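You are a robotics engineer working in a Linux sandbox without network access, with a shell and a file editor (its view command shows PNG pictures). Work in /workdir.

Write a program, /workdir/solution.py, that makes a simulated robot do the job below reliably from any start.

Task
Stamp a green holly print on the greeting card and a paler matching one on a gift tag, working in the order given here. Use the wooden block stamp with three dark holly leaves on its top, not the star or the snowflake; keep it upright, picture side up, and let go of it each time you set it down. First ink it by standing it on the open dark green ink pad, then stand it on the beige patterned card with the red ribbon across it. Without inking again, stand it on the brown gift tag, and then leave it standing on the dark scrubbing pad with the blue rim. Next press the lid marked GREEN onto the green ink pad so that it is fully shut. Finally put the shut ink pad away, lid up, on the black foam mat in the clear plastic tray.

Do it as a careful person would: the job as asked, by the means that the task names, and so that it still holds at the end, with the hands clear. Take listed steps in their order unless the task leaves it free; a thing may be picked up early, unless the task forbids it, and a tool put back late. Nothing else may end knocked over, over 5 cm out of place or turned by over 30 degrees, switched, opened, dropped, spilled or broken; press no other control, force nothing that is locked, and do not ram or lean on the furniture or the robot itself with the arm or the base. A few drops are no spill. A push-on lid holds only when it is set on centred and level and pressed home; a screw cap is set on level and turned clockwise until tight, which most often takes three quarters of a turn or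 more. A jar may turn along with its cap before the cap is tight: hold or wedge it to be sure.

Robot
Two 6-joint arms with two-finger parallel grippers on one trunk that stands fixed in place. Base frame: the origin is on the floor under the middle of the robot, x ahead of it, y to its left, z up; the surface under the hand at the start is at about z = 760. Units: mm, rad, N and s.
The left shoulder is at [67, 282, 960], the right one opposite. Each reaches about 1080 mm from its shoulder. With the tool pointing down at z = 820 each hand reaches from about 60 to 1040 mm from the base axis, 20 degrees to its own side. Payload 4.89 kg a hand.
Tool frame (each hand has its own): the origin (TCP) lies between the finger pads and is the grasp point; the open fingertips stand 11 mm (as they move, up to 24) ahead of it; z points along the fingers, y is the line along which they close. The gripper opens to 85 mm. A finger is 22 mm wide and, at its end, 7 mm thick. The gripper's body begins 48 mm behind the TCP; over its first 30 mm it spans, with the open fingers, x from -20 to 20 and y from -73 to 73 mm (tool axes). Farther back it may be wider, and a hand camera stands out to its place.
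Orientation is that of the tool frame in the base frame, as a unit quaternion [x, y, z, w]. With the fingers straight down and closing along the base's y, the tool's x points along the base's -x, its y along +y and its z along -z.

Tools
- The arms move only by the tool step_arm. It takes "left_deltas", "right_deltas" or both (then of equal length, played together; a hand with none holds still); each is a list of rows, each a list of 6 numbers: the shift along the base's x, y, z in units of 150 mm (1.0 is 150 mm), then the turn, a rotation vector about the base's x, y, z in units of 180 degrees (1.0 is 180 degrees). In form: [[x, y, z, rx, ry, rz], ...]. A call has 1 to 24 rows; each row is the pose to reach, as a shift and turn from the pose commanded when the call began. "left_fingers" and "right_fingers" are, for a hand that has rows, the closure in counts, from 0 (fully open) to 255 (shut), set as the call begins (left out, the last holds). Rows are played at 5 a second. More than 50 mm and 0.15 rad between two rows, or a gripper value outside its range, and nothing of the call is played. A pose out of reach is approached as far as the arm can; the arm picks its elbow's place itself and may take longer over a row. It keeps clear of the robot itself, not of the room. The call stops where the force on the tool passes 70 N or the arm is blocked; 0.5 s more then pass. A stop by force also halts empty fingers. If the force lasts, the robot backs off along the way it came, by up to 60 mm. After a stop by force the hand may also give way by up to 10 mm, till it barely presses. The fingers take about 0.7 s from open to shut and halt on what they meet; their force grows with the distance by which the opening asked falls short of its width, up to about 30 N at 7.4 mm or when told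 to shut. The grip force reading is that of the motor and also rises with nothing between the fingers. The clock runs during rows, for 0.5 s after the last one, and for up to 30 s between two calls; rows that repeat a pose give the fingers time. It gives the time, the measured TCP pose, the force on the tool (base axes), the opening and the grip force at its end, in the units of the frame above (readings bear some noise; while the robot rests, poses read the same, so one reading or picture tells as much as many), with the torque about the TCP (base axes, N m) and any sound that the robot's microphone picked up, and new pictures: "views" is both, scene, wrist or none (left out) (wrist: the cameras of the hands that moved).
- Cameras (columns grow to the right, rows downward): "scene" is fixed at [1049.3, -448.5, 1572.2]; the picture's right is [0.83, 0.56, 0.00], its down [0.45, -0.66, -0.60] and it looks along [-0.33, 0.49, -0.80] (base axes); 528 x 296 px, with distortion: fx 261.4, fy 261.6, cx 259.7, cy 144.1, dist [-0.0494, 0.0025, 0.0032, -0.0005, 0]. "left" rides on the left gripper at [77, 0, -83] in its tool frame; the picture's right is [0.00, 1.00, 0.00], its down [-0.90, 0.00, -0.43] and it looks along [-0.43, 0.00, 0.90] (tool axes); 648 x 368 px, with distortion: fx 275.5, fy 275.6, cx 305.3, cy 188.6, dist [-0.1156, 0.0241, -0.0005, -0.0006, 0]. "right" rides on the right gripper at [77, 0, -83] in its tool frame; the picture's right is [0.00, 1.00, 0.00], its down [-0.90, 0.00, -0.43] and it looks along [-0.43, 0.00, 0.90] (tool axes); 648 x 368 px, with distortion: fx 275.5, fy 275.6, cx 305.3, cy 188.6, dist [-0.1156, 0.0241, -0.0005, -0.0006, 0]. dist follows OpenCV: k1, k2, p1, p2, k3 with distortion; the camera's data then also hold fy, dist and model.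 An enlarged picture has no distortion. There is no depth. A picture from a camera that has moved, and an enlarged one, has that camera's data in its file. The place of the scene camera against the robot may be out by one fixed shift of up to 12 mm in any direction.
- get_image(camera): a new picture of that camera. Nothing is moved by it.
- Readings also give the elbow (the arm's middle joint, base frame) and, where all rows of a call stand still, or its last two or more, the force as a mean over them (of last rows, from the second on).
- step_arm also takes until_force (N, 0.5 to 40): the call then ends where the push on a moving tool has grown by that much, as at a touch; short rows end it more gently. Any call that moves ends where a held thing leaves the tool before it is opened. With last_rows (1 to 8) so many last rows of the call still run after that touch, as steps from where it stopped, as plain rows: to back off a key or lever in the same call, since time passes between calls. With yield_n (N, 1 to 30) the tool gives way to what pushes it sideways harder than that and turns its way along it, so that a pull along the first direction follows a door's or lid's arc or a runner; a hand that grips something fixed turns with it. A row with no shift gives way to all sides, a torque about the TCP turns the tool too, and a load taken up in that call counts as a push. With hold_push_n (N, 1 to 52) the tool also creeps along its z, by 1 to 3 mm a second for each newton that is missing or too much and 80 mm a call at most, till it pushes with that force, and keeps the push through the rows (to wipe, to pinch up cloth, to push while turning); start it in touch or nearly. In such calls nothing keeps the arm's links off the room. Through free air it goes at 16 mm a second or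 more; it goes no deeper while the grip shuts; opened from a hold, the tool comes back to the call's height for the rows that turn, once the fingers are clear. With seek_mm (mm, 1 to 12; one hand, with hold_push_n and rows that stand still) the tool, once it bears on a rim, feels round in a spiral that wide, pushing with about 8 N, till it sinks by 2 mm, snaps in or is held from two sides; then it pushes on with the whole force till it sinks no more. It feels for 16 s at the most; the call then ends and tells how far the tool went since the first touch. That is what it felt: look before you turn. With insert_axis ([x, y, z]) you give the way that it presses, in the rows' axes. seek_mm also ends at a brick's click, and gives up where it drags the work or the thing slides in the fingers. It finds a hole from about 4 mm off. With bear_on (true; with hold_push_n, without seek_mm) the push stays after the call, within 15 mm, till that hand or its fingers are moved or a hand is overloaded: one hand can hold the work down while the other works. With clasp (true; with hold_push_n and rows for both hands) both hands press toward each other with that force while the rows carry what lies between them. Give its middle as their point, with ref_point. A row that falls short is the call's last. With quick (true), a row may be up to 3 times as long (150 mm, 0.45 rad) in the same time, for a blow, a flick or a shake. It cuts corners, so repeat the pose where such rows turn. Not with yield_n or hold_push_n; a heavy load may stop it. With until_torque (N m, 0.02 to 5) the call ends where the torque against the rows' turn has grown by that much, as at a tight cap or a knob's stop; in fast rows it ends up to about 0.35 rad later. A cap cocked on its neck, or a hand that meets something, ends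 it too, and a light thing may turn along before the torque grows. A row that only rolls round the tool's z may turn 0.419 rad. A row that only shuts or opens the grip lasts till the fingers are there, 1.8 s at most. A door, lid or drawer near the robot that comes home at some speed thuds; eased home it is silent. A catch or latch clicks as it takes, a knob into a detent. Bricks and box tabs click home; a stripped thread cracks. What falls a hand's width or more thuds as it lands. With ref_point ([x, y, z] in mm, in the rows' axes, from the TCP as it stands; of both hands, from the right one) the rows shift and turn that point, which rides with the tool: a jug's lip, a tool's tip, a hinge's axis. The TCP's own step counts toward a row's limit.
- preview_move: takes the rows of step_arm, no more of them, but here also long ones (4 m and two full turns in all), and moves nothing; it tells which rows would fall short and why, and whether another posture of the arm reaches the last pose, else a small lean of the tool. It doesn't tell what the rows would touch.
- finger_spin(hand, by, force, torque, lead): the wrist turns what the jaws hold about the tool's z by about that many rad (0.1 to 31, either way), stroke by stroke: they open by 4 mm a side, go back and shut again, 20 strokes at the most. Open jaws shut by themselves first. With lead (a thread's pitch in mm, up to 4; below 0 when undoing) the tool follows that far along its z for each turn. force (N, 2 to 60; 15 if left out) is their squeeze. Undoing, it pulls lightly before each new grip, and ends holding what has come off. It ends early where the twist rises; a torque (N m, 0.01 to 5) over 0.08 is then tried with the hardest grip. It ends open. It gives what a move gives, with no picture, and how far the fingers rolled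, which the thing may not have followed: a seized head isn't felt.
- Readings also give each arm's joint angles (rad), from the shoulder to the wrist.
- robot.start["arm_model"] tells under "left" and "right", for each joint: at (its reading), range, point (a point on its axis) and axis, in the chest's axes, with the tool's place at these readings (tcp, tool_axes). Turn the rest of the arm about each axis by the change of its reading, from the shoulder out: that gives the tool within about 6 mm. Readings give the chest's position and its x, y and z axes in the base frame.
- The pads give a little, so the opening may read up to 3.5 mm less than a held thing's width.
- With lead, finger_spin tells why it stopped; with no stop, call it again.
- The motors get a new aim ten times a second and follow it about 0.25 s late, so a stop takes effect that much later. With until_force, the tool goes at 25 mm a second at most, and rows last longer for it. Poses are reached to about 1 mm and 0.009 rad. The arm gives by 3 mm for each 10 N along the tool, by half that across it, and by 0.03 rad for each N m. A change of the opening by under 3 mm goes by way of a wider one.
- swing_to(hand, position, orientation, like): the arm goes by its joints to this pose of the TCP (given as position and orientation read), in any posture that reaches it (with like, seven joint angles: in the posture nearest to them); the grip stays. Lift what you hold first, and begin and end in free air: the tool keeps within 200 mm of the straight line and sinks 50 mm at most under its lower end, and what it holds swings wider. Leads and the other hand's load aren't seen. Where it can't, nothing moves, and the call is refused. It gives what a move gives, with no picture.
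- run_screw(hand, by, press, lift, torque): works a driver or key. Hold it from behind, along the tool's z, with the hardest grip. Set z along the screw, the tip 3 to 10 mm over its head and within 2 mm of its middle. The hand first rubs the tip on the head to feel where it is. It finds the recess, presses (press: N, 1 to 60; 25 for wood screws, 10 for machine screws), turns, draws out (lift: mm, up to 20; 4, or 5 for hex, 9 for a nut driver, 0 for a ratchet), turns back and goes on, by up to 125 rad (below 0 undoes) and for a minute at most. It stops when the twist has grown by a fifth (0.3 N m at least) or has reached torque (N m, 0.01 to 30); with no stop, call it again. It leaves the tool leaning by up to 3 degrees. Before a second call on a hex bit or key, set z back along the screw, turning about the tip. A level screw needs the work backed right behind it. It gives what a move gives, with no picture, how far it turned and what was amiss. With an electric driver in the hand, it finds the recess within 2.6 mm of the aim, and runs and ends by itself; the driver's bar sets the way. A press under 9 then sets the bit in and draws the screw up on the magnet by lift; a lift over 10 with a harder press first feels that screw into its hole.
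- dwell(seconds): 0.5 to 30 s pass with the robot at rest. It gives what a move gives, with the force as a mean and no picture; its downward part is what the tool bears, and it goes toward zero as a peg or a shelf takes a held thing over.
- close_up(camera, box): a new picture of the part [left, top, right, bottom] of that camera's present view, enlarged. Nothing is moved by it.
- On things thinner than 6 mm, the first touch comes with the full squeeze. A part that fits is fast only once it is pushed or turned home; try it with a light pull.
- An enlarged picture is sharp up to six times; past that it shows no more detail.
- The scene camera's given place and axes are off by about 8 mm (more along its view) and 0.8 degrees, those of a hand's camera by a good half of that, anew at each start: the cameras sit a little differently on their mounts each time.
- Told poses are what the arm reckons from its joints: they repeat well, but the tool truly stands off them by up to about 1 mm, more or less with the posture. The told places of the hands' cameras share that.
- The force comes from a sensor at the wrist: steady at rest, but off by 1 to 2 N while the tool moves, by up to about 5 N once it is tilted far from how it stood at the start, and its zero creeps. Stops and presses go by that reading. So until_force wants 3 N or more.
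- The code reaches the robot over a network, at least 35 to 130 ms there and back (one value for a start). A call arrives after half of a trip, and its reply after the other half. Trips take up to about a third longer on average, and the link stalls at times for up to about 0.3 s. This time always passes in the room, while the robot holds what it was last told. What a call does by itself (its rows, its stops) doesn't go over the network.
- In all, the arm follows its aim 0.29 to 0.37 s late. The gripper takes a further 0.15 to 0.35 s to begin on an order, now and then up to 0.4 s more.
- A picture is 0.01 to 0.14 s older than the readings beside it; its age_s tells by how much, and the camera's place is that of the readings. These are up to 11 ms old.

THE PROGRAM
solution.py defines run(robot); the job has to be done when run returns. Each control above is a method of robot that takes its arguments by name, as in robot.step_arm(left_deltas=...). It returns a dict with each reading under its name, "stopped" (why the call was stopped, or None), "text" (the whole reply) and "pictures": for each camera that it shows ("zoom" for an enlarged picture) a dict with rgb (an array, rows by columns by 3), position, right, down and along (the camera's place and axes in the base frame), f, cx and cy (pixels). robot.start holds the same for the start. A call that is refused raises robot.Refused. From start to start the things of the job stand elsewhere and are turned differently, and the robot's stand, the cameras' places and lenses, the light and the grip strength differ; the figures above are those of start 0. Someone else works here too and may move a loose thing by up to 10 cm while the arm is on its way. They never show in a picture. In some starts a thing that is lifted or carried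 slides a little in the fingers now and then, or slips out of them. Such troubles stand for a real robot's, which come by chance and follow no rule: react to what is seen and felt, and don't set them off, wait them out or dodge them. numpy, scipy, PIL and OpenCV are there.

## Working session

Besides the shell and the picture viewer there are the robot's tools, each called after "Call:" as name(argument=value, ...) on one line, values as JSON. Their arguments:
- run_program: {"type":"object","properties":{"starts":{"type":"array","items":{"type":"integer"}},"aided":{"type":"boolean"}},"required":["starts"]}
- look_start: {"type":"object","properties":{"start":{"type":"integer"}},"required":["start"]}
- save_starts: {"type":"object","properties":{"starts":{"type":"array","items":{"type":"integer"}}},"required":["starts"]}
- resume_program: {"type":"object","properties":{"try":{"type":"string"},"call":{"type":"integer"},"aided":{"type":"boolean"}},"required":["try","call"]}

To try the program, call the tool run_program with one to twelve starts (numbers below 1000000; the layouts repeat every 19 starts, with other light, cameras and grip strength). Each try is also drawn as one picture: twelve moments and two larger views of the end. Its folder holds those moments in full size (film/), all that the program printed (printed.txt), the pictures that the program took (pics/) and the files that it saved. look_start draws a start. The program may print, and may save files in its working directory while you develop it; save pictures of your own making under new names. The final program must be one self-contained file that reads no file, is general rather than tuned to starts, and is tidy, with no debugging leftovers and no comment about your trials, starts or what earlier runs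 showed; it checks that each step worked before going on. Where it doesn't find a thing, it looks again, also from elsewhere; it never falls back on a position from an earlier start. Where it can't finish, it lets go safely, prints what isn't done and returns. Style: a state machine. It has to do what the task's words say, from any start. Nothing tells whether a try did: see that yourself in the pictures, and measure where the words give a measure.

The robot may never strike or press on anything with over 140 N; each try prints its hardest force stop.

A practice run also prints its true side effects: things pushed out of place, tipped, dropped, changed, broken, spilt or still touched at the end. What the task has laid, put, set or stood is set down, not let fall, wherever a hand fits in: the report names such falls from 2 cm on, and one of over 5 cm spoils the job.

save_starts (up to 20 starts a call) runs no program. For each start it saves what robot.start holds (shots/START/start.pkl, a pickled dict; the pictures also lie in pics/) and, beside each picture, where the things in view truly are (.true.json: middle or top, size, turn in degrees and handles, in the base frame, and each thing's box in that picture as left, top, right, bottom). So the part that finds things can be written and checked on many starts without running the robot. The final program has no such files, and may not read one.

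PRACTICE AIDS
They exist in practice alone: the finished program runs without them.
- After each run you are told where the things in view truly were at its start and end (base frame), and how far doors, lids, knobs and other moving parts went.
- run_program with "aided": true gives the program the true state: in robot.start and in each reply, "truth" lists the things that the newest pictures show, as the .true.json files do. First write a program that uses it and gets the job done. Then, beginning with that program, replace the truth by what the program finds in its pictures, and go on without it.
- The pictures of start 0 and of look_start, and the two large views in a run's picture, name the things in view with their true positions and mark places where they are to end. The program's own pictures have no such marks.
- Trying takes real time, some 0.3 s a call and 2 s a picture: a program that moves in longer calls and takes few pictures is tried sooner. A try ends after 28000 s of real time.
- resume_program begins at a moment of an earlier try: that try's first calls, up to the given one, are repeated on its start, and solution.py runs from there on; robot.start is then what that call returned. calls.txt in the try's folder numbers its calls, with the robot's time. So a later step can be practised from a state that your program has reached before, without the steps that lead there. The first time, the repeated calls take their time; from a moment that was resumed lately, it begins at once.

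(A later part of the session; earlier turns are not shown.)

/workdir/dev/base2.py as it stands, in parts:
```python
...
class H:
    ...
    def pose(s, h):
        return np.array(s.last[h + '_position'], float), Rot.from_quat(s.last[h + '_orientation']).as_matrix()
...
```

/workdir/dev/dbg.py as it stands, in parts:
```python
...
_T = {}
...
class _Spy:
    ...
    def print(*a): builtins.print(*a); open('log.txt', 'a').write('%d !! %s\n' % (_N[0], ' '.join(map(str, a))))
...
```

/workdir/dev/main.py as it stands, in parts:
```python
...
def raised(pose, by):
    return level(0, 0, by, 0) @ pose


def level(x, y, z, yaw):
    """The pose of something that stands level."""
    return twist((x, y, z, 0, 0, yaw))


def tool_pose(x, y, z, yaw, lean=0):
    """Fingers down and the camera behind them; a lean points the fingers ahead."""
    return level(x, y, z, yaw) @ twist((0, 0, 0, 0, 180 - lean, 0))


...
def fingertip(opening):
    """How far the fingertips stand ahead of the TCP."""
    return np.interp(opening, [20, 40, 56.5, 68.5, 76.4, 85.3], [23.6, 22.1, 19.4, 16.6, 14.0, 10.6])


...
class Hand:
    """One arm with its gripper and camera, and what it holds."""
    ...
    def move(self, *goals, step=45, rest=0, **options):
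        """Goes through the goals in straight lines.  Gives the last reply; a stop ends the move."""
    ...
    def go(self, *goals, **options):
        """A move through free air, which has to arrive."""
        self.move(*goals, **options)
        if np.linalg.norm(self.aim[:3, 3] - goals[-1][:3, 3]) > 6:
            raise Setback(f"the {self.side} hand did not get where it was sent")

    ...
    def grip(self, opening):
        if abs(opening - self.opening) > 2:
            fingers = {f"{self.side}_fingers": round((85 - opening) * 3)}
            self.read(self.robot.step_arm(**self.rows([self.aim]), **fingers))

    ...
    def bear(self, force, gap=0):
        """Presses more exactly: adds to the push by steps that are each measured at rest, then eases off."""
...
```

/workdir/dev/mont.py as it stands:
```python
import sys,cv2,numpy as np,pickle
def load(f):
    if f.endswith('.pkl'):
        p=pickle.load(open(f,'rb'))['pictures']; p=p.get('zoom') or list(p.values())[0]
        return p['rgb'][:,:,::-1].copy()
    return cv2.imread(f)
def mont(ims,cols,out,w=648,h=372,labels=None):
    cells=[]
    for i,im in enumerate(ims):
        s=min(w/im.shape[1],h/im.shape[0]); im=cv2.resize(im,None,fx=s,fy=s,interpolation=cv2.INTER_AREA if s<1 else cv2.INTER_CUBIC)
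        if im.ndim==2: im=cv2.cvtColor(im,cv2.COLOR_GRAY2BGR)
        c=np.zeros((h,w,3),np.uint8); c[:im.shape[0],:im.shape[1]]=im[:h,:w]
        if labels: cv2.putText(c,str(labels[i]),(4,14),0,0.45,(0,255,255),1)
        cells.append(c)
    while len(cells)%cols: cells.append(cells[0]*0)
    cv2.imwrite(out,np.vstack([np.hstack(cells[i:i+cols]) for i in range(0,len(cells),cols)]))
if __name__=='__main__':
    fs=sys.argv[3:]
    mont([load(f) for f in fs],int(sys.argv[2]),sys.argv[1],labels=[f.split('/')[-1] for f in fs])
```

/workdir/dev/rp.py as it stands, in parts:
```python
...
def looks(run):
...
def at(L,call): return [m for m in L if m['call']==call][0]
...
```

Call:
run_program(starts=[39,41,42,44,45,10,11], aided=true)

```text
start 39: the program ran to its end; ended at 339 s after 318 calls; force stops 0; side effects: none; picture: runs/026_start39/film.png
truly, at the start (base frame, mm): holly stamp middle [572.0, 113.0, 772.0], turned 93.0 degrees; green ink pad middle [936.0, 176.0, 768.0], turned 40.0 degrees; acetate card front middle [895.0, -82.0, 761.0], turned -137.0 degrees; kraft gift tag middle [732.0, -10.0, 760.0], turned 77.0 degrees; stamp scrubbing pad middle [562.0, 11.0, 767.0], turned -178.0 degrees; black foam stamping mat middle [855.0, -285.0, 770.0], turned -103.0 degrees; felt ink blender middle [582.0, 350.0, 793.0], turned -90.0 degrees; stamping platform lid middle [730.0, 390.0, 780.0], turned to -0.2 degrees (shut 0.0, open 115.0); greeting cling stamp middle [725.0, 390.0, 775.0], turned -90.0 degrees; stamping platform middle [730.0, 390.0, 772.0], turned -90.0 degrees; square stamp block middle [690.0, 165.0, 766.0], turned -99.0 degrees; eraser middle [580.0, 440.0, 766.0], turned -70.0 degrees; green ink pad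 lid middle [800.0, 160.0, 766.0], turned -90.0 degrees; embossing machine crank middle [775.0, 556.0, 906.0], turned to 0.0 degrees (shut 0.0, open 360.0); star stamp middle [450.0, 250.0, 772.0], turned -90.0 degrees; snowflake stamp middle [450.0, 350.0, 772.0], turned -90.0 degrees
truly, at the end (base frame, mm): holly stamp middle [562.0, 10.0, 787.0], turned -178.0 degrees; green ink pad middle [853.0, -285.0, 784.0], turned -14.0 degrees; acetate card front middle [895.0, -81.0, 761.0], turned -137.0 degrees; kraft gift tag middle [732.0, -9.0, 760.0], turned 78.0 degrees; stamp scrubbing pad middle [562.0, 11.0, 767.0], turned -178.0 degrees; black foam stamping mat middle [855.0, -285.0, 770.0], turned -103.0 degrees; green ink pad lid middle [853.0, -285.0, 789.0], turned -14.0 degrees; clear plastic tray middle [870.0, -288.0, 775.0], turned -104.0 degrees; red pearl sticker middle [768.0, -172.0, 762.0], turned -90.0 degrees; red pearl sticker middle [771.0, -162.0, 762.0], turned -90.0 degrees; red pearl sticker middle [773.0, -151.0, 762.0], turned -90.0 degrees; red pearl sticker middle [774.0, -140.0, 762.0], turned -90.0 degrees; pearl sticker sheet middle [750.0, -158.0, 760.0], turned -100.0 degrees; seal press lever middle [902.0, -505.0, 830.0], turned to 24.0 degrees (shut 24.0, open 0.0); red pearl sticker middle [776.0, -130.0, 762.0], turned -90.0 degrees; silver gem sticker middle [755.0, -113.0, 761.0], turned -90.0 degrees
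truly, parts that move: stamping platform lid turns from 0 (shut) to 115 (open) degrees: -0.2 at the start, -0.2 to -0.2 on the way, -0.2 at the end; embossing machine crank turns from 0 (shut) to 360 (open) degrees: 0 at the start, 0 to 0 on the way, 0 at the end; stamp cleaner pump slides from 0 (shut) to 6 (open) mm: -0 at the start, -0 to -0 on the way, -0 at the end; seal press lever turns from 24 (shut) to 0 (open) degrees: 24 at the start, 24 to 24 on the way, 24 at the end

start 41: the program ran to its end; ended at 351 s after 346 calls; force stops 0; side effects: none; picture: runs/026_start41/film.png
truly, at the start (base frame, mm): holly stamp middle [731.0, 241.0, 772.0], turned 7.0 degrees; green ink pad middle [913.0, 200.0, 768.0], turned -13.0 degrees; acetate card front middle [895.0, -82.0, 761.0], turned -137.0 degrees; kraft gift tag middle [725.0, 49.0, 760.0], turned 134.0 degrees; stamp scrubbing pad middle [561.0, 22.0, 767.0], turned -172.0 degrees; black foam stamping mat middle [855.0, -285.0, 770.0], turned -103.0 degrees; cream gift tag middle [585.0, -140.0, 760.0], turned 7.0 degrees; scalloped stamp block middle [430.0, -150.0, 772.0], turned -90.0 degrees; felt ink blender middle [582.0, 350.0, 793.0], turned -90.0 degrees; stamping platform lid middle [730.0, 390.0, 780.0], turned to -0.2 degrees (shut 0.0, open 115.0); square stamp block middle [690.0, 165.0, 766.0], turned -99.0 degrees; star stamp middle [450.0, 250.0, 772.0], turned -90.0 degrees; greeting cling stamp middle [725.0, 390.0, 775.0], turned -90.0 degrees; snowflake stamp middle [450.0, 350.0, 772.0], turned -90.0 degrees; eraser middle [580.0, 440.0, 766.0], turned -70.0 degrees; stamping platform middle [730.0, 390.0, 772.0], turned -90.0 degrees
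truly, at the end (base frame, mm): holly stamp middle [561.0, 23.0, 787.0], turned 7.0 degrees; green ink pad middle [855.0, -284.0, 784.0], turned -13.0 degrees; acetate card front middle [894.0, -82.0, 761.0], turned -137.0 degrees; kraft gift tag middle [725.0, 48.0, 760.0], turned 134.0 degrees; stamp scrubbing pad middle [561.0, 22.0, 767.0], turned -172.0 degrees; black foam stamping mat middle [855.0, -285.0, 770.0], turned -103.0 degrees; green ink pad lid middle [855.0, -284.0, 789.0], turned -13.0 degrees; clear plastic tray middle [870.0, -288.0, 775.0], turned -104.0 degrees; red pearl sticker middle [766.0, -183.0, 762.0], turned -90.0 degrees; red pearl sticker middle [768.0, -173.0, 762.0], turned -90.0 degrees; red pearl sticker middle [756.0, -181.0, 762.0], turned -90.0 degrees; red pearl sticker middle [771.0, -162.0, 762.0], turned -90.0 degrees; red pearl sticker middle [758.0, -171.0, 762.0], turned -90.0 degrees; red pearl sticker middle [772.0, -151.0, 762.0], turned -90.0 degrees; red pearl sticker middle [760.0, -160.0, 762.0], turned -90.0 degrees; seal press lever middle [902.0, -505.0, 830.0], turned to 24.0 degrees (shut 24.0, open 0.0)
truly, parts that move: stamping platform lid turns from 0 (shut) to 115 (open) degrees: -0.2 at the start, -0.2 to -0.2 on the way, -0.2 at the end; stamp cleaner pump slides from 0 (shut) to 6 (open) mm: -0 at the start, -0 to -0 on the way, -0 at the end; embossing machine crank turns from 0 (shut) to 360 (open) degrees: 0 at the start, 0 to 0 on the way, 0 at the end; seal press lever turns from 24 (shut) to 0 (open) degrees: 24 at the start, 24 to 24 on the way, 24 at the end; tag punch lever turns from 24 (shut) to 0 (open) degrees: 24 at the start, 24 to 24 on the way, 24 at the end
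Setback: the shut ink pad slipped out of the fingers

start 42: the program ran to its end; ended at 323 s after 310 calls; force stops 0; side effects: none; picture: runs/026_start42/film.png
truly, at the start (base frame, mm): holly stamp middle [838.0, 318.0, 772.0], turned 0.0 degrees; green ink pad middle [920.0, 220.0, 768.0], turned -90.0 degrees; acetate card front middle [895.0, -32.0, 761.0], turned -137.0 degrees; kraft gift tag middle [636.0, 120.0, 760.0], turned -104.0 degrees; stamp scrubbing pad middle [563.0, 7.0, 767.0], turned 179.0 degrees; black foam stamping mat middle [855.0, -235.0, 770.0], turned -103.0 degrees; felt ink blender middle [582.0, 400.0, 793.0], turned -90.0 degrees; embossing machine crank middle [775.0, 606.0, 906.0], turned to 0.0 degrees (shut 0.0, open 360.0); stamping platform lid middle [730.0, 440.0, 780.0], turned to -0.2 degrees (shut 0.0, open 115.0); eraser middle [580.0, 490.0, 766.0], turned -70.0 degrees; greeting cling stamp middle [725.0, 440.0, 775.0], turned -90.0 degrees; stamping platform middle [730.0, 440.0, 772.0], turned -90.0 degrees; snowflake stamp middle [450.0, 400.0, 772.0], turned -90.0 degrees; scalloped stamp block middle [430.0, -100.0, 772.0], turned -90.0 degrees; cream gift tag middle [585.0, -90.0, 760.0], turned 7.0 degrees; star stamp middle [450.0, 300.0, 772.0], turned -90.0 degrees
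truly, at the end (base frame, mm): holly stamp middle [562.0, 8.0, 787.0], turned 89.0 degrees; green ink pad middle [855.0, -234.0, 784.0], turned -14.0 degrees; acetate card front middle [895.0, -31.0, 761.0], turned -137.0 degrees; kraft gift tag middle [635.0, 120.0, 760.0], turned -103.0 degrees; stamp scrubbing pad middle [563.0, 7.0, 767.0], turned 179.0 degrees; black foam stamping mat middle [855.0, -235.0, 770.0], turned -103.0 degrees; green ink pad lid middle [855.0, -234.0, 789.0], turned -13.0 degrees; clear plastic tray middle [870.0, -238.0, 775.0], turned -104.0 degrees; red pearl sticker middle [767.0, -133.0, 762.0], turned -90.0 degrees; red pearl sticker middle [768.0, -122.0, 762.0], turned -90.0 degrees; red pearl sticker middle [771.0, -112.0, 762.0], turned -90.0 degrees; red pearl sticker middle [773.0, -101.0, 762.0], turned -90.0 degrees; red pearl sticker middle [774.0, -90.0, 762.0], turned -90.0 degrees; pearl sticker sheet middle [750.0, -108.0, 760.0], turned -100.0 degrees; seal press lever middle [902.0, -455.0, 830.0], turned to 24.0 degrees (shut 24.0, open 0.0); red pearl sticker middle [776.0, -80.0, 762.0], turned -90.0 degrees
truly, parts that move: embossing machine crank turns from 0 (shut) to 360 (open) degrees: 0 at the start, 0 to 0 on the way, 0 at the end; stamping platform lid turns from 0 (shut) to 115 (open) degrees: -0.2 at the start, -0.2 to -0.2 on the way, -0.2 at the end; stamp cleaner pump slides from 0 (shut) to 6 (open) mm: -0 at the start, -0 to -0 on the way, -0 at the end; heat tool switch slides from 0 (shut) to 8 (open) mm: 0 at the start, 0 to 0 on the way, 0 at the end; seal press lever turns from 24 (shut) to 0 (open) degrees: 24 at the start, 24 to 24 on the way, 24 at the end

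start 44: the program ran to its end; ended at 370 s after 365 calls; force stops 0; side effects: card front was pushed out of place; picture: runs/026_start44/film.png
truly, at the start (base frame, mm): holly stamp middle [794.0, 319.0, 772.0], turned 42.0 degrees; green ink pad middle [943.0, 233.0, 768.0], turned -29.0 degrees; acetate card front middle [895.0, -32.0, 761.0], turned -137.0 degrees; kraft gift tag middle [720.0, 80.0, 760.0], turned 0.0 degrees; stamp scrubbing pad middle [641.0, 53.0, 767.0], turned 96.0 degrees; black foam stamping mat middle [855.0, -235.0, 770.0], turned -103.0 degrees; embossing machine crank middle [775.0, 606.0, 906.0], turned to 0.0 degrees (shut 0.0, open 360.0); felt ink blender middle [582.0, 400.0, 793.0], turned -90.0 degrees; stamping platform lid middle [730.0, 440.0, 780.0], turned to -0.2 degrees (shut 0.0, open 115.0); greeting cling stamp middle [725.0, 440.0, 775.0], turned -90.0 degrees; stamping platform middle [730.0, 440.0, 772.0], turned -90.0 degrees; eraser middle [580.0, 490.0, 766.0], turned -70.0 degrees; cream gift tag middle [585.0, -90.0, 760.0], turned 7.0 degrees; pearl sticker sheet middle [749.0, -108.0, 760.0], turned -100.0 degrees; snowflake stamp middle [450.0, 400.0, 772.0], turned -90.0 degrees; white card blank middle [603.0, -335.0, 760.0], turned 1.0 degrees
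truly, at the end (base frame, mm): holly stamp middle [640.0, 53.0, 787.0], turned 96.0 degrees; green ink pad middle [854.0, -235.0, 784.0], turned -14.0 degrees; acetate card front middle [894.0, -103.0, 761.0], turned -134.0 degrees; kraft gift tag middle [720.0, 79.0, 760.0], turned 0.0 degrees; stamp scrubbing pad middle [641.0, 53.0, 767.0], turned 96.0 degrees; black foam stamping mat middle [855.0, -235.0, 770.0], turned -103.0 degrees; green ink pad lid middle [854.0, -235.0, 789.0], turned -14.0 degrees; clear plastic tray middle [870.0, -238.0, 775.0], turned -104.0 degrees; red pearl sticker middle [765.0, -134.0, 762.0], turned -91.0 degrees; red pearl sticker middle [767.0, -124.0, 762.0], turned -91.0 degrees; red pearl sticker middle [755.0, -132.0, 762.0], turned -91.0 degrees; red pearl sticker middle [770.0, -114.0, 762.0], turned -91.0 degrees; red pearl sticker middle [757.0, -122.0, 762.0], turned -91.0 degrees; red pearl sticker middle [772.0, -103.0, 762.0], turned -91.0 degrees; red pearl sticker middle [759.0, -111.0, 762.0], turned -91.0 degrees; red pearl sticker middle [746.0, -120.0, 762.0], turned -91.0 degrees
truly, parts that move: embossing machine crank turns from 0 (shut) to 360 (open) degrees: 0 at the start, 0 to 0 on the way, 0 at the end; stamping platform lid turns from 0 (shut) to 115 (open) degrees: -0.2 at the start, -0.2 to -0.2 on the way, -0.2 at the end; stamp cleaner pump slides from 0 (shut) to 6 (open) mm: -0 at the start, -0 to -0 on the way, -0 at the end; heat tool switch slides from 0 (shut) to 8 (open) mm: 0 at the start, 0 to 0 on the way, 0 at the end; seal press lever turns from 24 (shut) to 0 (open) degrees: 24 at the start, 24 to 24 on the way, 24 at the end; tag punch lever turns from 24 (shut) to 0 (open) degrees: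 24 at the start, 24 to 24 on the way, 24 at the end
Setback: the lid came down on the rim of the ink pad
Setback: the lid came down on the rim of the ink pad
Setback: the lid came down on the rim of the ink pad

start 45: the program ran to its end; ended at 331 s after 308 calls; force stops 0; side effects: none; picture: runs/026_start45/film.png
truly, at the start (base frame, mm): holly stamp middle [522.0, 203.0, 772.0], turned 6.0 degrees; green ink pad middle [893.0, 166.0, 768.0], turned -2.0 degrees; acetate card front middle [845.0, -82.0, 761.0], turned -137.0 degrees; kraft gift tag middle [670.0, 30.0, 760.0], turned 0.0 degrees; stamp scrubbing pad middle [553.0, -6.0, 767.0], turned -156.0 degrees; black foam stamping mat middle [805.0, -285.0, 770.0], turned -103.0 degrees; felt ink blender middle [532.0, 350.0, 793.0], turned -90.0 degrees; stamping platform lid middle [680.0, 390.0, 780.0], turned to -0.2 degrees (shut 0.0, open 115.0); greeting cling stamp middle [675.0, 390.0, 775.0], turned -90.0 degrees; embossing machine crank middle [725.0, 556.0, 906.0], turned to 0.0 degrees (shut 0.0, open 360.0); stamping platform middle [680.0, 390.0, 772.0], turned -90.0 degrees; white card blank middle [553.0, -385.0, 760.0], turned 1.0 degrees; eraser middle [530.0, 440.0, 766.0], turned -70.0 degrees; square stamp block middle [640.0, 165.0, 766.0], turned -99.0 degrees; pearl sticker sheet middle [699.0, -158.0, 760.0], turned -100.0 degrees; clear plastic tray middle [820.0, -288.0, 775.0], turned -104.0 degrees
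truly, at the end (base frame, mm): holly stamp middle [553.0, -5.0, 787.0], turned 24.0 degrees; green ink pad middle [806.0, -284.0, 784.0], turned -13.0 degrees; acetate card front middle [845.0, -82.0, 761.0], turned -137.0 degrees; kraft gift tag middle [670.0, 31.0, 760.0], turned 0.0 degrees; stamp scrubbing pad middle [553.0, -6.0, 767.0], turned -156.0 degrees; black foam stamping mat middle [805.0, -285.0, 770.0], turned -103.0 degrees; green ink pad lid middle [806.0, -284.0, 789.0], turned -13.0 degrees; clear plastic tray middle [820.0, -288.0, 775.0], turned -104.0 degrees; red pearl sticker middle [716.0, -183.0, 762.0], turned -90.0 degrees; red pearl sticker middle [718.0, -173.0, 762.0], turned -90.0 degrees; red pearl sticker middle [721.0, -162.0, 762.0], turned -90.0 degrees; red pearl sticker middle [722.0, -151.0, 762.0], turned -90.0 degrees; red pearl sticker middle [724.0, -141.0, 762.0], turned -90.0 degrees; pearl sticker sheet middle [699.0, -158.0, 760.0], turned -100.0 degrees; seal press lever middle [852.0, -505.0, 830.0], turned to 24.0 degrees (shut 24.0, open 0.0); red pearl sticker middle [726.0, -130.0, 762.0], turned -90.0 degrees
truly, parts that move: stamping platform lid turns from 0 (shut) to 115 (open) degrees: -0.2 at the start, -0.2 to -0.2 on the way, -0.2 at the end; embossing machine crank turns from 0 (shut) to 360 (open) degrees: 0 at the start, 0 to 0 on the way, 0 at the end; stamp cleaner pump slides from 0 (shut) to 6 (open) mm: -0 at the start, -0 to -0 on the way, -0 at the end; seal press lever turns from 24 (shut) to 0 (open) degrees: 24 at the start, 24 to 24 on the way, 24 at the end

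start 10: the program ran to its end; ended at 365 s after 349 calls; force stops 0; side effects: none; picture: runs/026_start10/film.png
truly, at the start (base frame, mm): holly stamp middle [615.0, 263.0, 772.0], turned 57.0 degrees; green ink pad middle [900.0, 156.0, 768.0], turned -111.0 degrees; acetate card front middle [895.0, -82.0, 761.0], turned -137.0 degrees; kraft gift tag middle [670.0, 65.0, 760.0], turned 178.0 degrees; stamp scrubbing pad middle [560.0, 71.0, 767.0], turned 61.0 degrees; black foam stamping mat middle [855.0, -285.0, 770.0], turned -103.0 degrees; felt ink blender middle [582.0, 350.0, 793.0], turned -90.0 degrees; cream gift tag middle [585.0, -140.0, 760.0], turned 7.0 degrees; square stamp block middle [690.0, 165.0, 766.0], turned -99.0 degrees; stamping platform lid middle [730.0, 390.0, 780.0], turned to -0.2 degrees (shut 0.0, open 115.0); greeting cling stamp middle [725.0, 390.0, 775.0], turned -90.0 degrees; white card blank middle [603.0, -385.0, 760.0], turned 1.0 degrees; scalloped stamp block middle [430.0, -150.0, 772.0], turned -90.0 degrees; stamping platform middle [730.0, 390.0, 772.0], turned -90.0 degrees; green ink pad lid middle [800.0, 160.0, 766.0], turned -90.0 degrees; pearl sticker sheet middle [749.0, -158.0, 760.0], turned -100.0 degrees
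truly, at the end (base frame, mm): holly stamp middle [559.0, 71.0, 787.0], turned 61.0 degrees; green ink pad middle [855.0, -284.0, 784.0], turned 167.0 degrees; acetate card front middle [895.0, -82.0, 761.0], turned -137.0 degrees; kraft gift tag middle [670.0, 64.0, 760.0], turned 179.0 degrees; stamp scrubbing pad middle [560.0, 71.0, 767.0], turned 61.0 degrees; black foam stamping mat middle [855.0, -285.0, 770.0], turned -103.0 degrees; green ink pad lid middle [855.0, -284.0, 789.0], turned -13.0 degrees; clear plastic tray middle [870.0, -288.0, 775.0], turned -104.0 degrees; red pearl sticker middle [766.0, -183.0, 762.0], turned -90.0 degrees; red pearl sticker middle [768.0, -173.0, 762.0], turned -90.0 degrees; red pearl sticker middle [756.0, -181.0, 762.0], turned -90.0 degrees; red pearl sticker middle [771.0, -162.0, 762.0], turned -90.0 degrees; red pearl sticker middle [758.0, -171.0, 762.0], turned -90.0 degrees; red pearl sticker middle [772.0, -152.0, 762.0], turned -90.0 degrees; red pearl sticker middle [760.0, -160.0, 762.0], turned -90.0 degrees; seal press lever middle [902.0, -505.0, 830.0], turned to 24.0 degrees (shut 24.0, open 0.0)
truly, parts that move: stamping platform lid turns from 0 (shut) to 115 (open) degrees: -0.2 at the start, -0.2 to -0.2 on the way, -0.2 at the end; embossing machine crank turns from 0 (shut) to 360 (open) degrees: 0 at the start, 0 to 0 on the way, 0 at the end; stamp cleaner pump slides from 0 (shut) to 6 (open) mm: -0 at the start, -0 to -0 on the way, -0 at the end; seal press lever turns from 24 (shut) to 0 (open) degrees: 24 at the start, 24 to 24 on the way, 24 at the end; tag punch lever turns from 24 (shut) to 0 (open) degrees: 24 at the start, 24 to 24 on the way, 24 at the end
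Setback: the holly stamp is no longer where it was

start 11: the program ran to its end; ended at 384 s after 424 calls; force stops 0; side effects: none; picture: runs/026_start11/film.png
truly, at the start (base frame, mm): holly stamp middle [511.0, 170.0, 772.0], turned 163.0 degrees; green ink pad middle [863.0, 157.0, 768.0], turned -132.0 degrees; acetate card front middle [845.0, -82.0, 761.0], turned -137.0 degrees; kraft gift tag middle [674.0, 8.0, 760.0], turned -145.0 degrees; stamp scrubbing pad middle [539.0, 41.0, 767.0], turned 178.0 degrees; black foam stamping mat middle [805.0, -285.0, 770.0], turned -103.0 degrees; felt ink blender middle [532.0, 350.0, 793.0], turned -90.0 degrees; cream gift tag middle [535.0, -140.0, 760.0], turned 7.0 degrees; pearl sticker sheet middle [699.0, -158.0, 760.0], turned -100.0 degrees; stamping platform lid middle [680.0, 390.0, 780.0], turned to -0.2 degrees (shut 0.0, open 115.0); greeting cling stamp middle [675.0, 390.0, 775.0], turned -90.0 degrees; square stamp block middle [640.0, 165.0, 766.0], turned -99.0 degrees; gem sticker sheet middle [685.0, -88.0, 760.0], turned -72.0 degrees; stamping platform middle [680.0, 390.0, 772.0], turned -90.0 degrees; gold border sticker middle [703.0, -84.0, 761.0], turned -72.0 degrees; eraser middle [530.0, 440.0, 766.0], turned -70.0 degrees
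truly, at the end (base frame, mm): holly stamp middle [537.0, 41.0, 787.0], turned -93.0 degrees; green ink pad middle [803.0, -284.0, 784.0], turned 167.0 degrees; acetate card front middle [844.0, -83.0, 761.0], turned -137.0 degrees; kraft gift tag middle [674.0, 7.0, 760.0], turned -144.0 degrees; stamp scrubbing pad middle [539.0, 41.0, 767.0], turned 178.0 degrees; black foam stamping mat middle [805.0, -285.0, 770.0], turned -103.0 degrees; green ink pad lid middle [803.0, -284.0, 789.0], turned -13.0 degrees; clear plastic tray middle [820.0, -288.0, 775.0], turned -104.0 degrees; red pearl sticker middle [716.0, -183.0, 762.0], turned -90.0 degrees; red pearl sticker middle [718.0, -173.0, 762.0], turned -90.0 degrees; red pearl sticker middle [706.0, -181.0, 762.0], turned -90.0 degrees; red pearl sticker middle [721.0, -162.0, 762.0], turned -90.0 degrees; red pearl sticker middle [708.0, -171.0, 762.0], turned -90.0 degrees; red pearl sticker middle [722.0, -152.0, 762.0], turned -90.0 degrees; red pearl sticker middle [710.0, -160.0, 762.0], turned -90.0 degrees; red pearl sticker middle [724.0, -141.0, 762.0], turned -90.0 degrees
truly, parts that move: stamping platform lid turns from 0 (shut) to 115 (open) degrees: -0.2 at the start, -0.2 to -0.2 on the way, -0.2 at the end; stamp cleaner pump slides from 0 (shut) to 6 (open) mm: -0 at the start, -0 to -0 on the way, -0 at the end; embossing machine crank turns from 0 (shut) to 360 (open) degrees: 0 at the start, 0 to 0 on the way, 0 at the end; seal press lever turns from 24 (shut) to 0 (open) degrees: 24 at the start, 24 to 24 on the way, 24 at the end; tag punch lever turns from 24 (shut) to 0 (open) degrees: 24 at the start, 24 to 24 on the way, 24 at the end
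Setback: the green lid slipped out of the fingers
```

```bash
cd /workdir; python3 dev/sum.py 026; python3 - <<'E'
import sys; sys.path.insert(0,'dev')
from rp import *
L=looks('026_start44'); last={}
for m in L:
    for n in ('acetate card front',):
        t=m['truth'].get(n)
        if t:
            v=(*np.round(t['centre'],1),round(t['yaw'],1))
            if n in last and max(abs(np.subtract(v,last[n])))>0.9: print(m['call'],n,np.array(last[n]),'->',np.array(v))
            last[n]=v
E
```

```text
026_start10 bear 10 10 11 10 13 | print [49, 21] | touch ['1.40 err [0.51 -1.60]'] snap ["{'snap'} 0.00"] [] | lean 0,0,12,12,0,0,0,0, room ['81']
    low 37:still holly sta -0.24; 314:still shut ink  0.47; 333:still shut ink  0.33;
    err 37:still holly sta 52.0 -19.30 7.8;
    slides [('228', '-0.25 0.34 -0.03', '0.78'), ('231', '0.58 0.60 -2.07', '0.32'), ('234', '2.64 -2.55 1.08', '0.49')]
    37 !! Setback: the holly stamp is no longer where it was
    336   not seen shut ink pad
    339   not seen shut ink pad
    346   not seen shut ink pad
026_start11 bear 11 11 12 9 12 | print [51, 32] | touch ['1.50 err [-0.55 0.21]'] snap ["{'snap'} 0.20"] [] | lean 0,0,0,0,0,0,0,0,0, room ['80', '66']
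    low 110:still card 0.31; 303:still green lid 0.49; 313:spot green lid 0.63; 319:still green lid 0.49; 408:still shut ink  0.27;
    slides [('46', '3.13 -1.05 4.31', '0.83'), ('51', '-2.94 3.57 -4.54', '0.98'), ('105', '-0.07 4.31 1.29', '0.99'), ('230', '0.05 0.17 0.40', '0.63'), ('233', '0.35 -0.17 -0.00', '0.68'), ('236', '0.70 -0.65 0.33', '0.69')]
    118   not seen card
    136   not seen card
    264 !! Setback: the green lid slipped out of the fingers
    411   not seen shut ink pad
    414   not seen shut ink pad
    421   not seen shut ink pad
026_start39 bear 12 10 11 9 13 | print [50, 19] | touch ['1.20 err [-0.08 1.15]'] snap ["{'snap'} 0.10"] [] | lean 0,12,12,0,0,0,0, room ['81']
    low 315:still shut ink  0.38;
    slides [('214', '-0.03 0.16 0.05', '0.76'), ('217', '0.14 0.54 -0.74', '0.72'), ('220', '0.06 0.65 -0.95', '0.71')]
026_start41 bear 12 11 12 11 12 | print [49, 27] | touch ['1.70 err [-0.17 0.08]'] snap ["{'snap'} -0.00"] [] | lean 0,12,12,0,0,0,0,0, room ['80']
    low 330:still shut ink  0.33;
    slides [('211', '-0.06 0.20 -0.15', '0.69'), ('214', '-0.26 0.28 0.01', '0.73'), ('217', '0.03 -0.02 0.11', '0.73')]
    298 !! Setback: the shut ink pad slipped out of the fingers
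    333   not seen shut ink pad
    336   not seen shut ink pad
    343   not seen shut ink pad
026_start42 bear 12 11 11 10 12 | print [52, 18] | touch ['1.10 err [0.01 -0.87]'] snap ["{'snap'} 0.10"] [] | lean 0,6,6,0,0,0,0, room ['81']
    low 307:still shut ink  0.36;
    slides [('204', '-0.36 0.38 0.10', '0.76'), ('207', '-0.64 0.73 0.04', '0.54'), ('210', '-0.52 0.48 0.24', '0.49')]
026_start44 bear 12 12 12 9 12 | print [9, 23] | touch ['3.10 err [0.47 -1.25]', '3.60 err [-0.22 -1.35]', '3.30 err [-0.11 -1.27]', '1.10 err [0.66 -1.93]'] snap ["{'snap'} 0.00"] [] | lean 0,6,6,0,0,0,0, room ['80']
    low 349:still shut ink  0.29;
    err 128:hold holly sta 0.68 -2.36 2.5;
    slides [('208', '-0.08 0.18 -0.05', '0.72'), ('211', '-0.18 0.25 -0.08', '0.66'), ('214', '-0.29 0.41 -0.29', '0.69')]
    250 !! Setback: the lid came down on the rim of the ink pad
    262 !! Setback: the lid came down on the rim of the ink pad
    277 !! Setback: the lid came down on the rim of the ink pad
    352   not seen shut ink pad
    355   not seen shut ink pad
    362   not seen shut ink pad
026_start45 bear 12 12 10 9 13 | print [50, 20] | touch ['1.30 err [0.31 0.02]'] snap ["{'snap'} -0.80"] [] | lean 0,0,0,0,0,0,0, room ['80']
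    low 109:still card 0.41; 305:still shut ink  0.36;
    slides [('204', '-0.10 0.33 0.01', '0.53'), ('207', '-0.33 0.54 -0.16', '0.62'), ('210', '-0.20 0.38 -0.09', '0.61')]
127 acetate card front [ 895.  -32.  761. -137.] -> [ 895.  -33.  762. -136.]
130 acetate card front [ 895.  -33.  762. -136.] -> [ 894. -103.  761. -134.]
```

```bash
cd /workdir; awk '$1>=108 && $1<=136' runs/026_start44/log.txt | grep -v azimuth | cut -c1-140; python3 - <<'E'
import sys; sys.path.insert(0,'dev')
from rp import *
L=looks('026_start44'); print([m['call'] for m in L if 105<m['call']<140])
for m in L:
    if 110<m['call']<136: print(m['call'],{k:m['truth']['acetate card front'].get(k) for k in('centre','yaw','tilt')},{k:m['truth']['holly stamp'].get(k) for k in('centre','yaw','tilt')})
E
```

```text
108   slide [0.05 -0.06 0.04] like 0.97 err [0.04 -1.97 -0.04] tilt 0.2 true 0
110   still card [-0.15 0.06 -0.12] q 0.74 shown 0.18 tilt 0.00 err [-1.67 -1.38] -0.1
110 set_down stamp the card
112     . l 4 [871.5 -15.50 796.3] [-0.90 0.40 -0.60] 40.00 
113   slide [0.13 -0.14 0.18] like 0.97 err [-0.85 -1.72 0.13] tilt 0.1 true 0
113 press stamp the card
114     . l 5 [871.5 -15.30 790.4] [-2.10 0.10 5.90] 40.00 
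115     . l 2 [871.5 -15.30 790.4] [-2.90 0.70 8.30] 40.00 
115   bear 8.90
116     . l 1 [871.5 -15.30 790.4] [-0.50 -0.50 0.00] 40.00 
116   pressed stamp the card early 0.11 tilt 0.17 t=124.9
117     . l 1 [871.5 -15.30 790.4] [-0.80 -0.40 -0.50] 52.80 
118     . l 3 [871.6 -15.50 822.5] [-1.00 -0.30 -0.30] 52.80 
118 check stamp the card
120   still holly stamp [-0.47 -0.06 0.33] q 0.79 shown 1.00 tilt 0.00 err [-1.19 -1.62] 1.2
120 begin stamp the gift tag
120 pick stamp the gift tag
124 stamp the gift tag lean 6 yaws -26.78 0.01
125     . l 9 [871.1 -16.10 789.9] [-1.00 -0.10 0.20] 52.80 
126     . l 1 [871.0 -15.90 791.2] [-1.10 0.60 1.60] 40.00 
128   hold holly stamp q 0.65 vs centred [-1.11 -0.09 -2.23] err [0.68 -2.36] 2.5
128 carry stamp the gift tag t=133.3
129     . l 6 [887.0 -23.3 827.6] [-0.90 0.00 -0.50] 40.00 
130   slide [0.09 -0.21 0.16] like 0.99 err [0.55 -1.71 -1.40] tilt 0.2 true 1
132   print stamp the card 9.34
134     . l 8 [715.7 78.6 828.1] [-0.60 -0.10 -0.80] 40.00 
135   slide [0.19 -0.32 0.11] like 0.96 err [0.45 -1.56 -1.81] tilt 0.3 true 1
[108, 109, 110, 113, 119, 120, 127, 128, 130, 131, 132, 135, 136, 137]
113 {'centre': [895.0, -32.0, 761.0], 'yaw': -137.0, 'tilt': 0} {'centre': [874.0, -15.0, 779.0], 'yaw': 62.0, 'tilt': 0}
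119 {'centre': [895.0, -32.0, 761.0], 'yaw': -137.0, 'tilt': 0} {'centre': [874.0, -15.0, 773.0], 'yaw': 62.0, 'tilt': 0}
120 {'centre': [895.0, -32.0, 761.0], 'yaw': -137.0, 'tilt': 0} {'centre': [874.0, -15.0, 773.0], 'yaw': 62.0, 'tilt': 0}
127 {'centre': [895.0, -33.0, 762.0], 'yaw': -136.0, 'tilt': 1} {'centre': [873.0, -15.0, 774.0], 'yaw': 63.0, 'tilt': 1}
128 {'centre': [895.0, -33.0, 762.0], 'yaw': -136.0, 'tilt': 1} {'centre': [873.0, -15.0, 774.0], 'yaw': 63.0, 'tilt': 1}
130 {'centre': [894.0, -103.0, 761.0], 'yaw': -134.0, 'tilt': 0} {'centre': [889.0, -23.0, 811.0], 'yaw': 63.0, 'tilt': 1}
131 {'centre': [894.0, -103.0, 761.0], 'yaw': -134.0, 'tilt': 0} {'centre': [889.0, -23.0, 811.0], 'yaw': 63.0, 'tilt': 1}
132 {'centre': [894.0, -103.0, 761.0], 'yaw': -134.0, 'tilt': 0} {'centre': [889.0, -23.0, 812.0], 'yaw': 63.0, 'tilt': 1}
135 {'centre': [894.0, -103.0, 761.0], 'yaw': -134.0, 'tilt': 0} {'centre': [718.0, 80.0, 812.0], 'yaw': 88.0, 'tilt': 1}
```

```bash
cd /workdir; python3 dev/rp.py 026_start44 2 119 127 130 132; python3 - <<'E'
import sys; sys.path.insert(0,'dev')
from rp import *
L=looks('026_start44')
print(at(L,127)['truth']['acetate card front'])
print(at(L,127)['truth']['scrap card sheet'], at(L,120)['truth']['scrap card sheet'],at(L,132)['truth']['scrap card sheet'])
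E
```

```text
{'name': 'acetate card front', 'centre': [895.0, -33.0, 762.0], 'size': [118.0, 122.0, 1.0], 'yaw': -136.0, 'tilt': 1, 'foot_top_z': [760.0, 764.0]}
{'name': 'scrap card sheet', 'centre': [894.0, -25.0, 799.0], 'size': [279.0, 216.0, 0.0], 'yaw': -92.0, 'tilt': 0, 'foot_top_z': [760.0, 838.0]} {'name': 'scrap card sheet', 'centre': [896.0, 4.0, 760.0], 'size': [279.0, 216.0, 0.0], 'yaw': -92.0, 'tilt': 0, 'foot_top_z': [760.0, 760.0]} {'name': 'scrap card sheet', 'centre': [895.0, 1.0, 760.0], 'size': [279.0, 216.0, 0.0], 'yaw': -92.0, 'tilt': 0, 'foot_top_z': [760.0, 760.0]}
```

View /workdir/view/a.png

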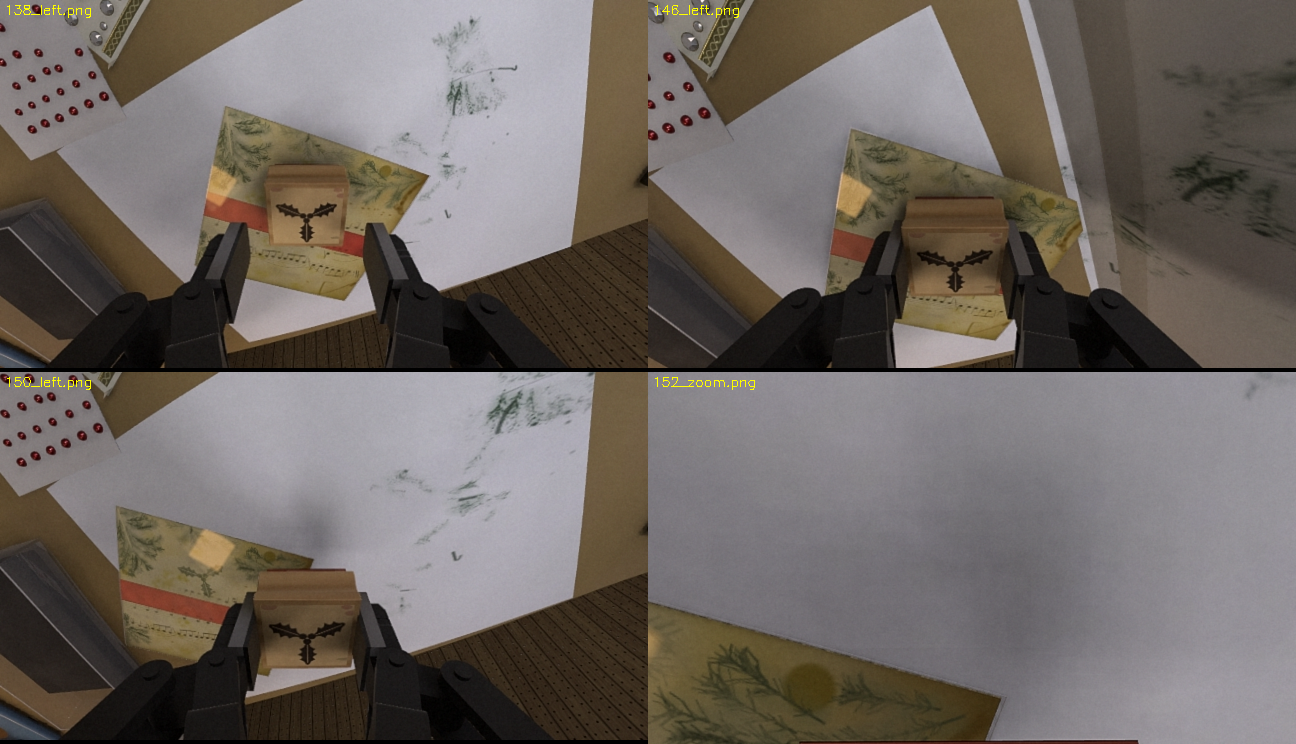

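```bash
cd /workdir; sed -n 112,130p runs/026_start44/calls.txt | cut -c1-200; cat > dev/exp_sheet.py <<'E'

def run(robot):
    spy=_Spy(robot); h=Hand(spy,'left')
    def show(tag):
        r=spy.get_image(camera='left')
        print(tag,h.pose[:3,3].round(1),h.push,[(_T[n]['centre'],_T[n]['foot_top_z'],_T[n].get('tilt')) for n in ('scrap card sheet','acetate card front','holly stamp')])
    show('before')
    h.grip(0); show('grip')
    spy.dwell(seconds=1); show('later')
    h.move(raised(h.aim,38),step=15,rest=1); show('lift')
E
cat dev/main.py dev/dbg.py dev/exp_sheet.py > solution.py
```

```text
112 120.9 s step_arm
113 121.0 s get_image
114 122.8 s step_arm
115 123.9 s step_arm
116 124.9 s step_arm
117 126.7 s step_arm
118 128.1 s step_arm
119 128.1 s get_image
120 128.3 s close_up
121 128.4 s preview_move
122 128.6 s preview_move
123 128.7 s preview_move
124 128.7 s preview_move
125 131.3 s step_arm
126 133.3 s step_arm
127 133.4 s get_image
128 133.5 s close_up
129 135.5 s step_arm
130 135.6 s get_image
```

Call:
resume_program(try="026_start44", call=125, aided=true)

```text
start 44: the program ran to its end; ended at 137 s after 7 calls; force stops 0; side effects: holly stamp is still touched; picture: runs/027_start44/film.png
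truly, at the start (base frame, mm): holly stamp middle [794.0, 319.0, 772.0], turned 42.0 degrees; green ink pad middle [943.0, 233.0, 768.0], turned -29.0 degrees; acetate card front middle [895.0, -32.0, 761.0], turned -137.0 degrees; kraft gift tag middle [720.0, 80.0, 760.0], turned 0.0 degrees; stamp scrubbing pad middle [641.0, 53.0, 767.0], turned 96.0 degrees; black foam stamping mat middle [855.0, -235.0, 770.0], turned -103.0 degrees; embossing machine crank middle [775.0, 606.0, 906.0], turned to 0.0 degrees (shut 0.0, open 360.0); felt ink blender middle [582.0, 400.0, 793.0], turned -90.0 degrees; stamping platform lid middle [730.0, 440.0, 780.0], turned to -0.2 degrees (shut 0.0, open 115.0); greeting cling stamp middle [725.0, 440.0, 775.0], turned -90.0 degrees; stamping platform middle [730.0, 440.0, 772.0], turned -90.0 degrees; eraser middle [580.0, 490.0, 766.0], turned -70.0 degrees; cream gift tag middle [585.0, -90.0, 760.0], turned 7.0 degrees; pearl sticker sheet middle [749.0, -108.0, 760.0], turned -100.0 degrees; snowflake stamp middle [450.0, 400.0, 772.0], turned -90.0 degrees; white card blank middle [603.0, -335.0, 760.0], turned 1.0 degrees
truly, at the end (base frame, mm): holly stamp middle [874.0, -16.0, 811.0], turned 63.0 degrees; green ink pad middle [942.0, 232.0, 768.0], turned -29.0 degrees; acetate card front middle [895.0, -32.0, 761.0], turned -137.0 degrees; kraft gift tag middle [720.0, 80.0, 760.0], turned 0.0 degrees; stamp scrubbing pad middle [641.0, 53.0, 767.0], turned 96.0 degrees; black foam stamping mat middle [855.0, -235.0, 770.0], turned -103.0 degrees; scrap card sheet middle [896.0, 3.0, 760.0], turned -92.0 degrees; red pearl sticker middle [776.0, -80.0, 762.0], turned -90.0 degrees; gold border sticker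 middle [753.0, -34.0, 761.0], turned -72.0 degrees; red pearl sticker middle [774.0, -91.0, 762.0], turned -90.0 degrees; red pearl sticker middle [765.0, -78.0, 762.0], turned -90.0 degrees; silver gem sticker middle [753.0, -56.0, 761.0], turned -70.0 degrees; silver gem sticker middle [755.0, -63.0, 761.0], turned -90.0 degrees; silver gem sticker middle [748.0, -41.0, 761.0], turned -30.0 degrees; silver gem sticker middle [748.0, -49.0, 761.0], turned -50.0 degrees; red pearl sticker middle [764.0, -89.0, 762.0], turned -90.0 degrees
truly, parts that move: embossing machine crank turns from 0 (shut) to 360 (open) degrees: 0 at the start, 0 to 0 on the way, 0 at the end; stamping platform lid turns from 0 (shut) to 115 (open) degrees: -0.2 at the start, -0.2 to -0.2 on the way, -0.2 at the end; stamp cleaner pump slides from 0 (shut) to 6 (open) mm: -0 at the start, -0 to -0 on the way, -0 at the end; heat tool switch slides from 0 (shut) to 8 (open) mm: 0 at the start, 0 to 0 on the way, 0 at the end
before [871.1 -16.2 790. ] 0.2 [([896.0, 4.0, 760.0], [760.0, 760.0], 0), ([895.0, -32.0, 761.0], [760.0, 761.0], 0), ([874.0, -15.0, 773.0], [761.0, 785.0], 0)]
grip [871.1 -16.1 790.2] -0.1 [([896.0, 3.0, 760.0], [760.0, 760.0], 0), ([895.0, -32.0, 761.0], [760.0, 761.0], 0), ([874.0, -16.0, 773.0], [761.0, 786.0], 0)]
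later [871.1 -16.1 790.2] -0.1 [([896.0, 3.0, 760.0], [760.0, 760.0], 0), ([895.0, -32.0, 761.0], [760.0, 761.0], 0), ([874.0, -16.0, 773.0], [761.0, 786.0], 0)]
lift [871.2 -16.2 828. ] -0.6 [([896.0, 3.0, 760.0], [760.0, 760.0], 0), ([895.0, -32.0, 761.0], [760.0, 761.0], 0), ([874.0, -16.0, 811.0], [799.0, 823.0], 0)]
```

```bash
cd /workdir; cat > dev/exp_sheet.py <<'E'

def run(robot):
    spy=_Spy(robot); h=Hand(spy,'left'); rng=np.random.default_rng(1)
    base=h.aim; out=[]
    def show(tag):
        spy.close_up(camera='left',box=[100,0,648,310]) if 0 else spy.get_image(camera='left')
        s,c=_T['scrap card sheet'],_T['acetate card front']
        bad=s['foot_top_z'][1]>761 or c['tilt']>0
        if bad: print('GLITCH',tag,s['centre'],s['foot_top_z'],c['centre'],c['yaw'],c['tilt'])
        return bad,c['centre'][:2]
    for k in range(60):
        d=(1,-1,2,-2)[k%4]*rng.uniform(.6,1.2)
        h.move(base@level(0,d,0,0),rest=1)
        h.grip(0); bad,c=show(('grip',k,round(d,1)))
        h.move(raised(h.aim,8),rest=1); h.move(raised(base,6),rest=1)
        h.bear(9.5,6); h.grip(53)
        out.append('%d,%d'%tuple(c))
    print(' '.join(out))
E
cat dev/main.py dev/dbg.py dev/exp_sheet.py > solution.py
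```

```text
(no output)
```

Call:
resume_program(try="026_start44", call=125, aided=true)

```text
start 44: the program ran to its end; ended at 873 s after 617 calls; force stops 0; side effects: card front was pushed out of place; picture: runs/028_start44/film.png
truly, at the start (base frame, mm): holly stamp middle [794.0, 319.0, 772.0], turned 42.0 degrees; green ink pad middle [943.0, 233.0, 768.0], turned -29.0 degrees; acetate card front middle [895.0, -32.0, 761.0], turned -137.0 degrees; kraft gift tag middle [720.0, 80.0, 760.0], turned 0.0 degrees; stamp scrubbing pad middle [641.0, 53.0, 767.0], turned 96.0 degrees; black foam stamping mat middle [855.0, -235.0, 770.0], turned -103.0 degrees; embossing machine crank middle [775.0, 606.0, 906.0], turned to 0.0 degrees (shut 0.0, open 360.0); felt ink blender middle [582.0, 400.0, 793.0], turned -90.0 degrees; stamping platform lid middle [730.0, 440.0, 780.0], turned to -0.2 degrees (shut 0.0, open 115.0); greeting cling stamp middle [725.0, 440.0, 775.0], turned -90.0 degrees; stamping platform middle [730.0, 440.0, 772.0], turned -90.0 degrees; eraser middle [580.0, 490.0, 766.0], turned -70.0 degrees; cream gift tag middle [585.0, -90.0, 760.0], turned 7.0 degrees; pearl sticker sheet middle [749.0, -108.0, 760.0], turned -100.0 degrees; snowflake stamp middle [450.0, 400.0, 772.0], turned -90.0 degrees; white card blank middle [603.0, -335.0, 760.0], turned 1.0 degrees
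truly, at the end (base frame, mm): holly stamp middle [878.0, -17.0, 773.0], turned 63.0 degrees; green ink pad middle [942.0, 232.0, 768.0], turned -29.0 degrees; acetate card front middle [997.0, -38.0, 760.0], turned -123.0 degrees; kraft gift tag middle [720.0, 80.0, 760.0], turned 0.0 degrees; stamp scrubbing pad middle [641.0, 53.0, 767.0], turned 96.0 degrees; black foam stamping mat middle [855.0, -235.0, 770.0], turned -103.0 degrees; scrap card sheet middle [883.0, -4.0, 760.0], turned -95.0 degrees; red pearl sticker middle [789.0, -85.0, 762.0], turned -83.0 degrees; red pearl sticker middle [789.0, -96.0, 762.0], turned -83.0 degrees; red pearl sticker middle [778.0, -84.0, 762.0], turned -83.0 degrees; gold border sticker middle [752.0, -34.0, 760.0], turned -73.0 degrees; red pearl sticker middle [778.0, -96.0, 762.0], turned -83.0 degrees; red pearl sticker middle [788.0, -107.0, 762.0], turned -83.0 degrees; red pearl sticker middle [767.0, -84.0, 762.0], turned -83.0 degrees; silver gem sticker middle [752.0, -56.0, 761.0], turned -71.0 degrees; silver gem sticker middle [753.0, -63.0, 761.0], turned -91.0 degrees
truly, parts that move: embossing machine crank turns from 0 (shut) to 360 (open) degrees: 0 at the start, 0 to 0 on the way, 0 at the end; stamping platform lid turns from 0 (shut) to 115 (open) degrees: -0.2 at the start, -0.2 to -0.2 on the way, -0.2 at the end
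GLITCH ('grip', 16, 0.7) [895.0, 2.0, 795.0] [760.0, 830.0] [895.0, -36.0, 761.0] -136.0 1
895,-31 895,-33 895,-32 894,-34 894,-34 894,-35 895,-34 894,-35 894,-35 895,-34 896,-33 895,-34 895,-34 894,-36 895,-35 895,-36 895,-36 995,-31 996,-31 995,-32 996,-31 995,-32 996,-31 995,-33 996,-32 996,-33 996,-31 996,-32 997,-31 996,-32 997,-31 996,-33 997,-32 996,-33 998,-31 997,-33 997,-33 997,-33 997,-32 996,-34 997,-33 997,-34 997,-33 996,-35 997,-34 996,-36 997,-35 996,-37 996,-36 996,-37 997,-36 997,-37 997,-37 996,-38 997,-37 997,-38 997,-38 997,-38 998,-37 997,-38
```

```bash
cd /workdir; cat > dev/exp_sheet.py <<'E'

def run(robot):
    spy=_Spy(robot); h=Hand(spy,'left')
    def show(*tag):
        spy.get_image(camera='left')
        s,c,t=_T['scrap card sheet'],_T['acetate card front'],_T['holly stamp']
        bad=s['foot_top_z'][1]>761 or c['tilt']>0
        print('GLITCH' if bad else 'ok',*tag,'F %.1f z %.1f'%(h.push,h.pose[2,3]),*s['centre'][:2],*c['centre'][:2],*t['centre'][:2])
        return bad
    h.go(raised(h.aim,40)); h.grip(0)
    top=tool_pose(873,-16,785+fingertip(0),-27)
    h.go(raised(top,4),rest=1)
    for d in (4,8,12,16,20,26,32):
        h.move(raised(top,-d),step=3,rest=1)
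        if show('down',d): return
    h.move(raised(top,3),step=5,rest=1); show('free')
    for d in (4,8):
        h.move(raised(top,-d),step=3,rest=1)
        for w in ((0,5),(0,-5),(5,0),(-5,0)):
            h.move(level(*w,0,0)@raised(top,-d),step=3,rest=1)
            if show('wiggle',d,w): return
        h.move(raised(top,3),step=5,rest=1)
E
cat dev/main.py dev/dbg.py dev/exp_sheet.py > solution.py; python3 - <<'E'
import sys; sys.path.insert(0,'/workdir/dev')
import glob,os
fs=sorted(glob.glob('/workdir/runs/028_start44/pics/*left.png'),key=lambda p:int(os.path.basename(p).split('_')[0]))[-60:]
os.system('python3 /workdir/dev/mont.py /workdir/view/a.png 2 %s %s'%(fs[15],fs[16]))
E
```

```text
(no output)
```

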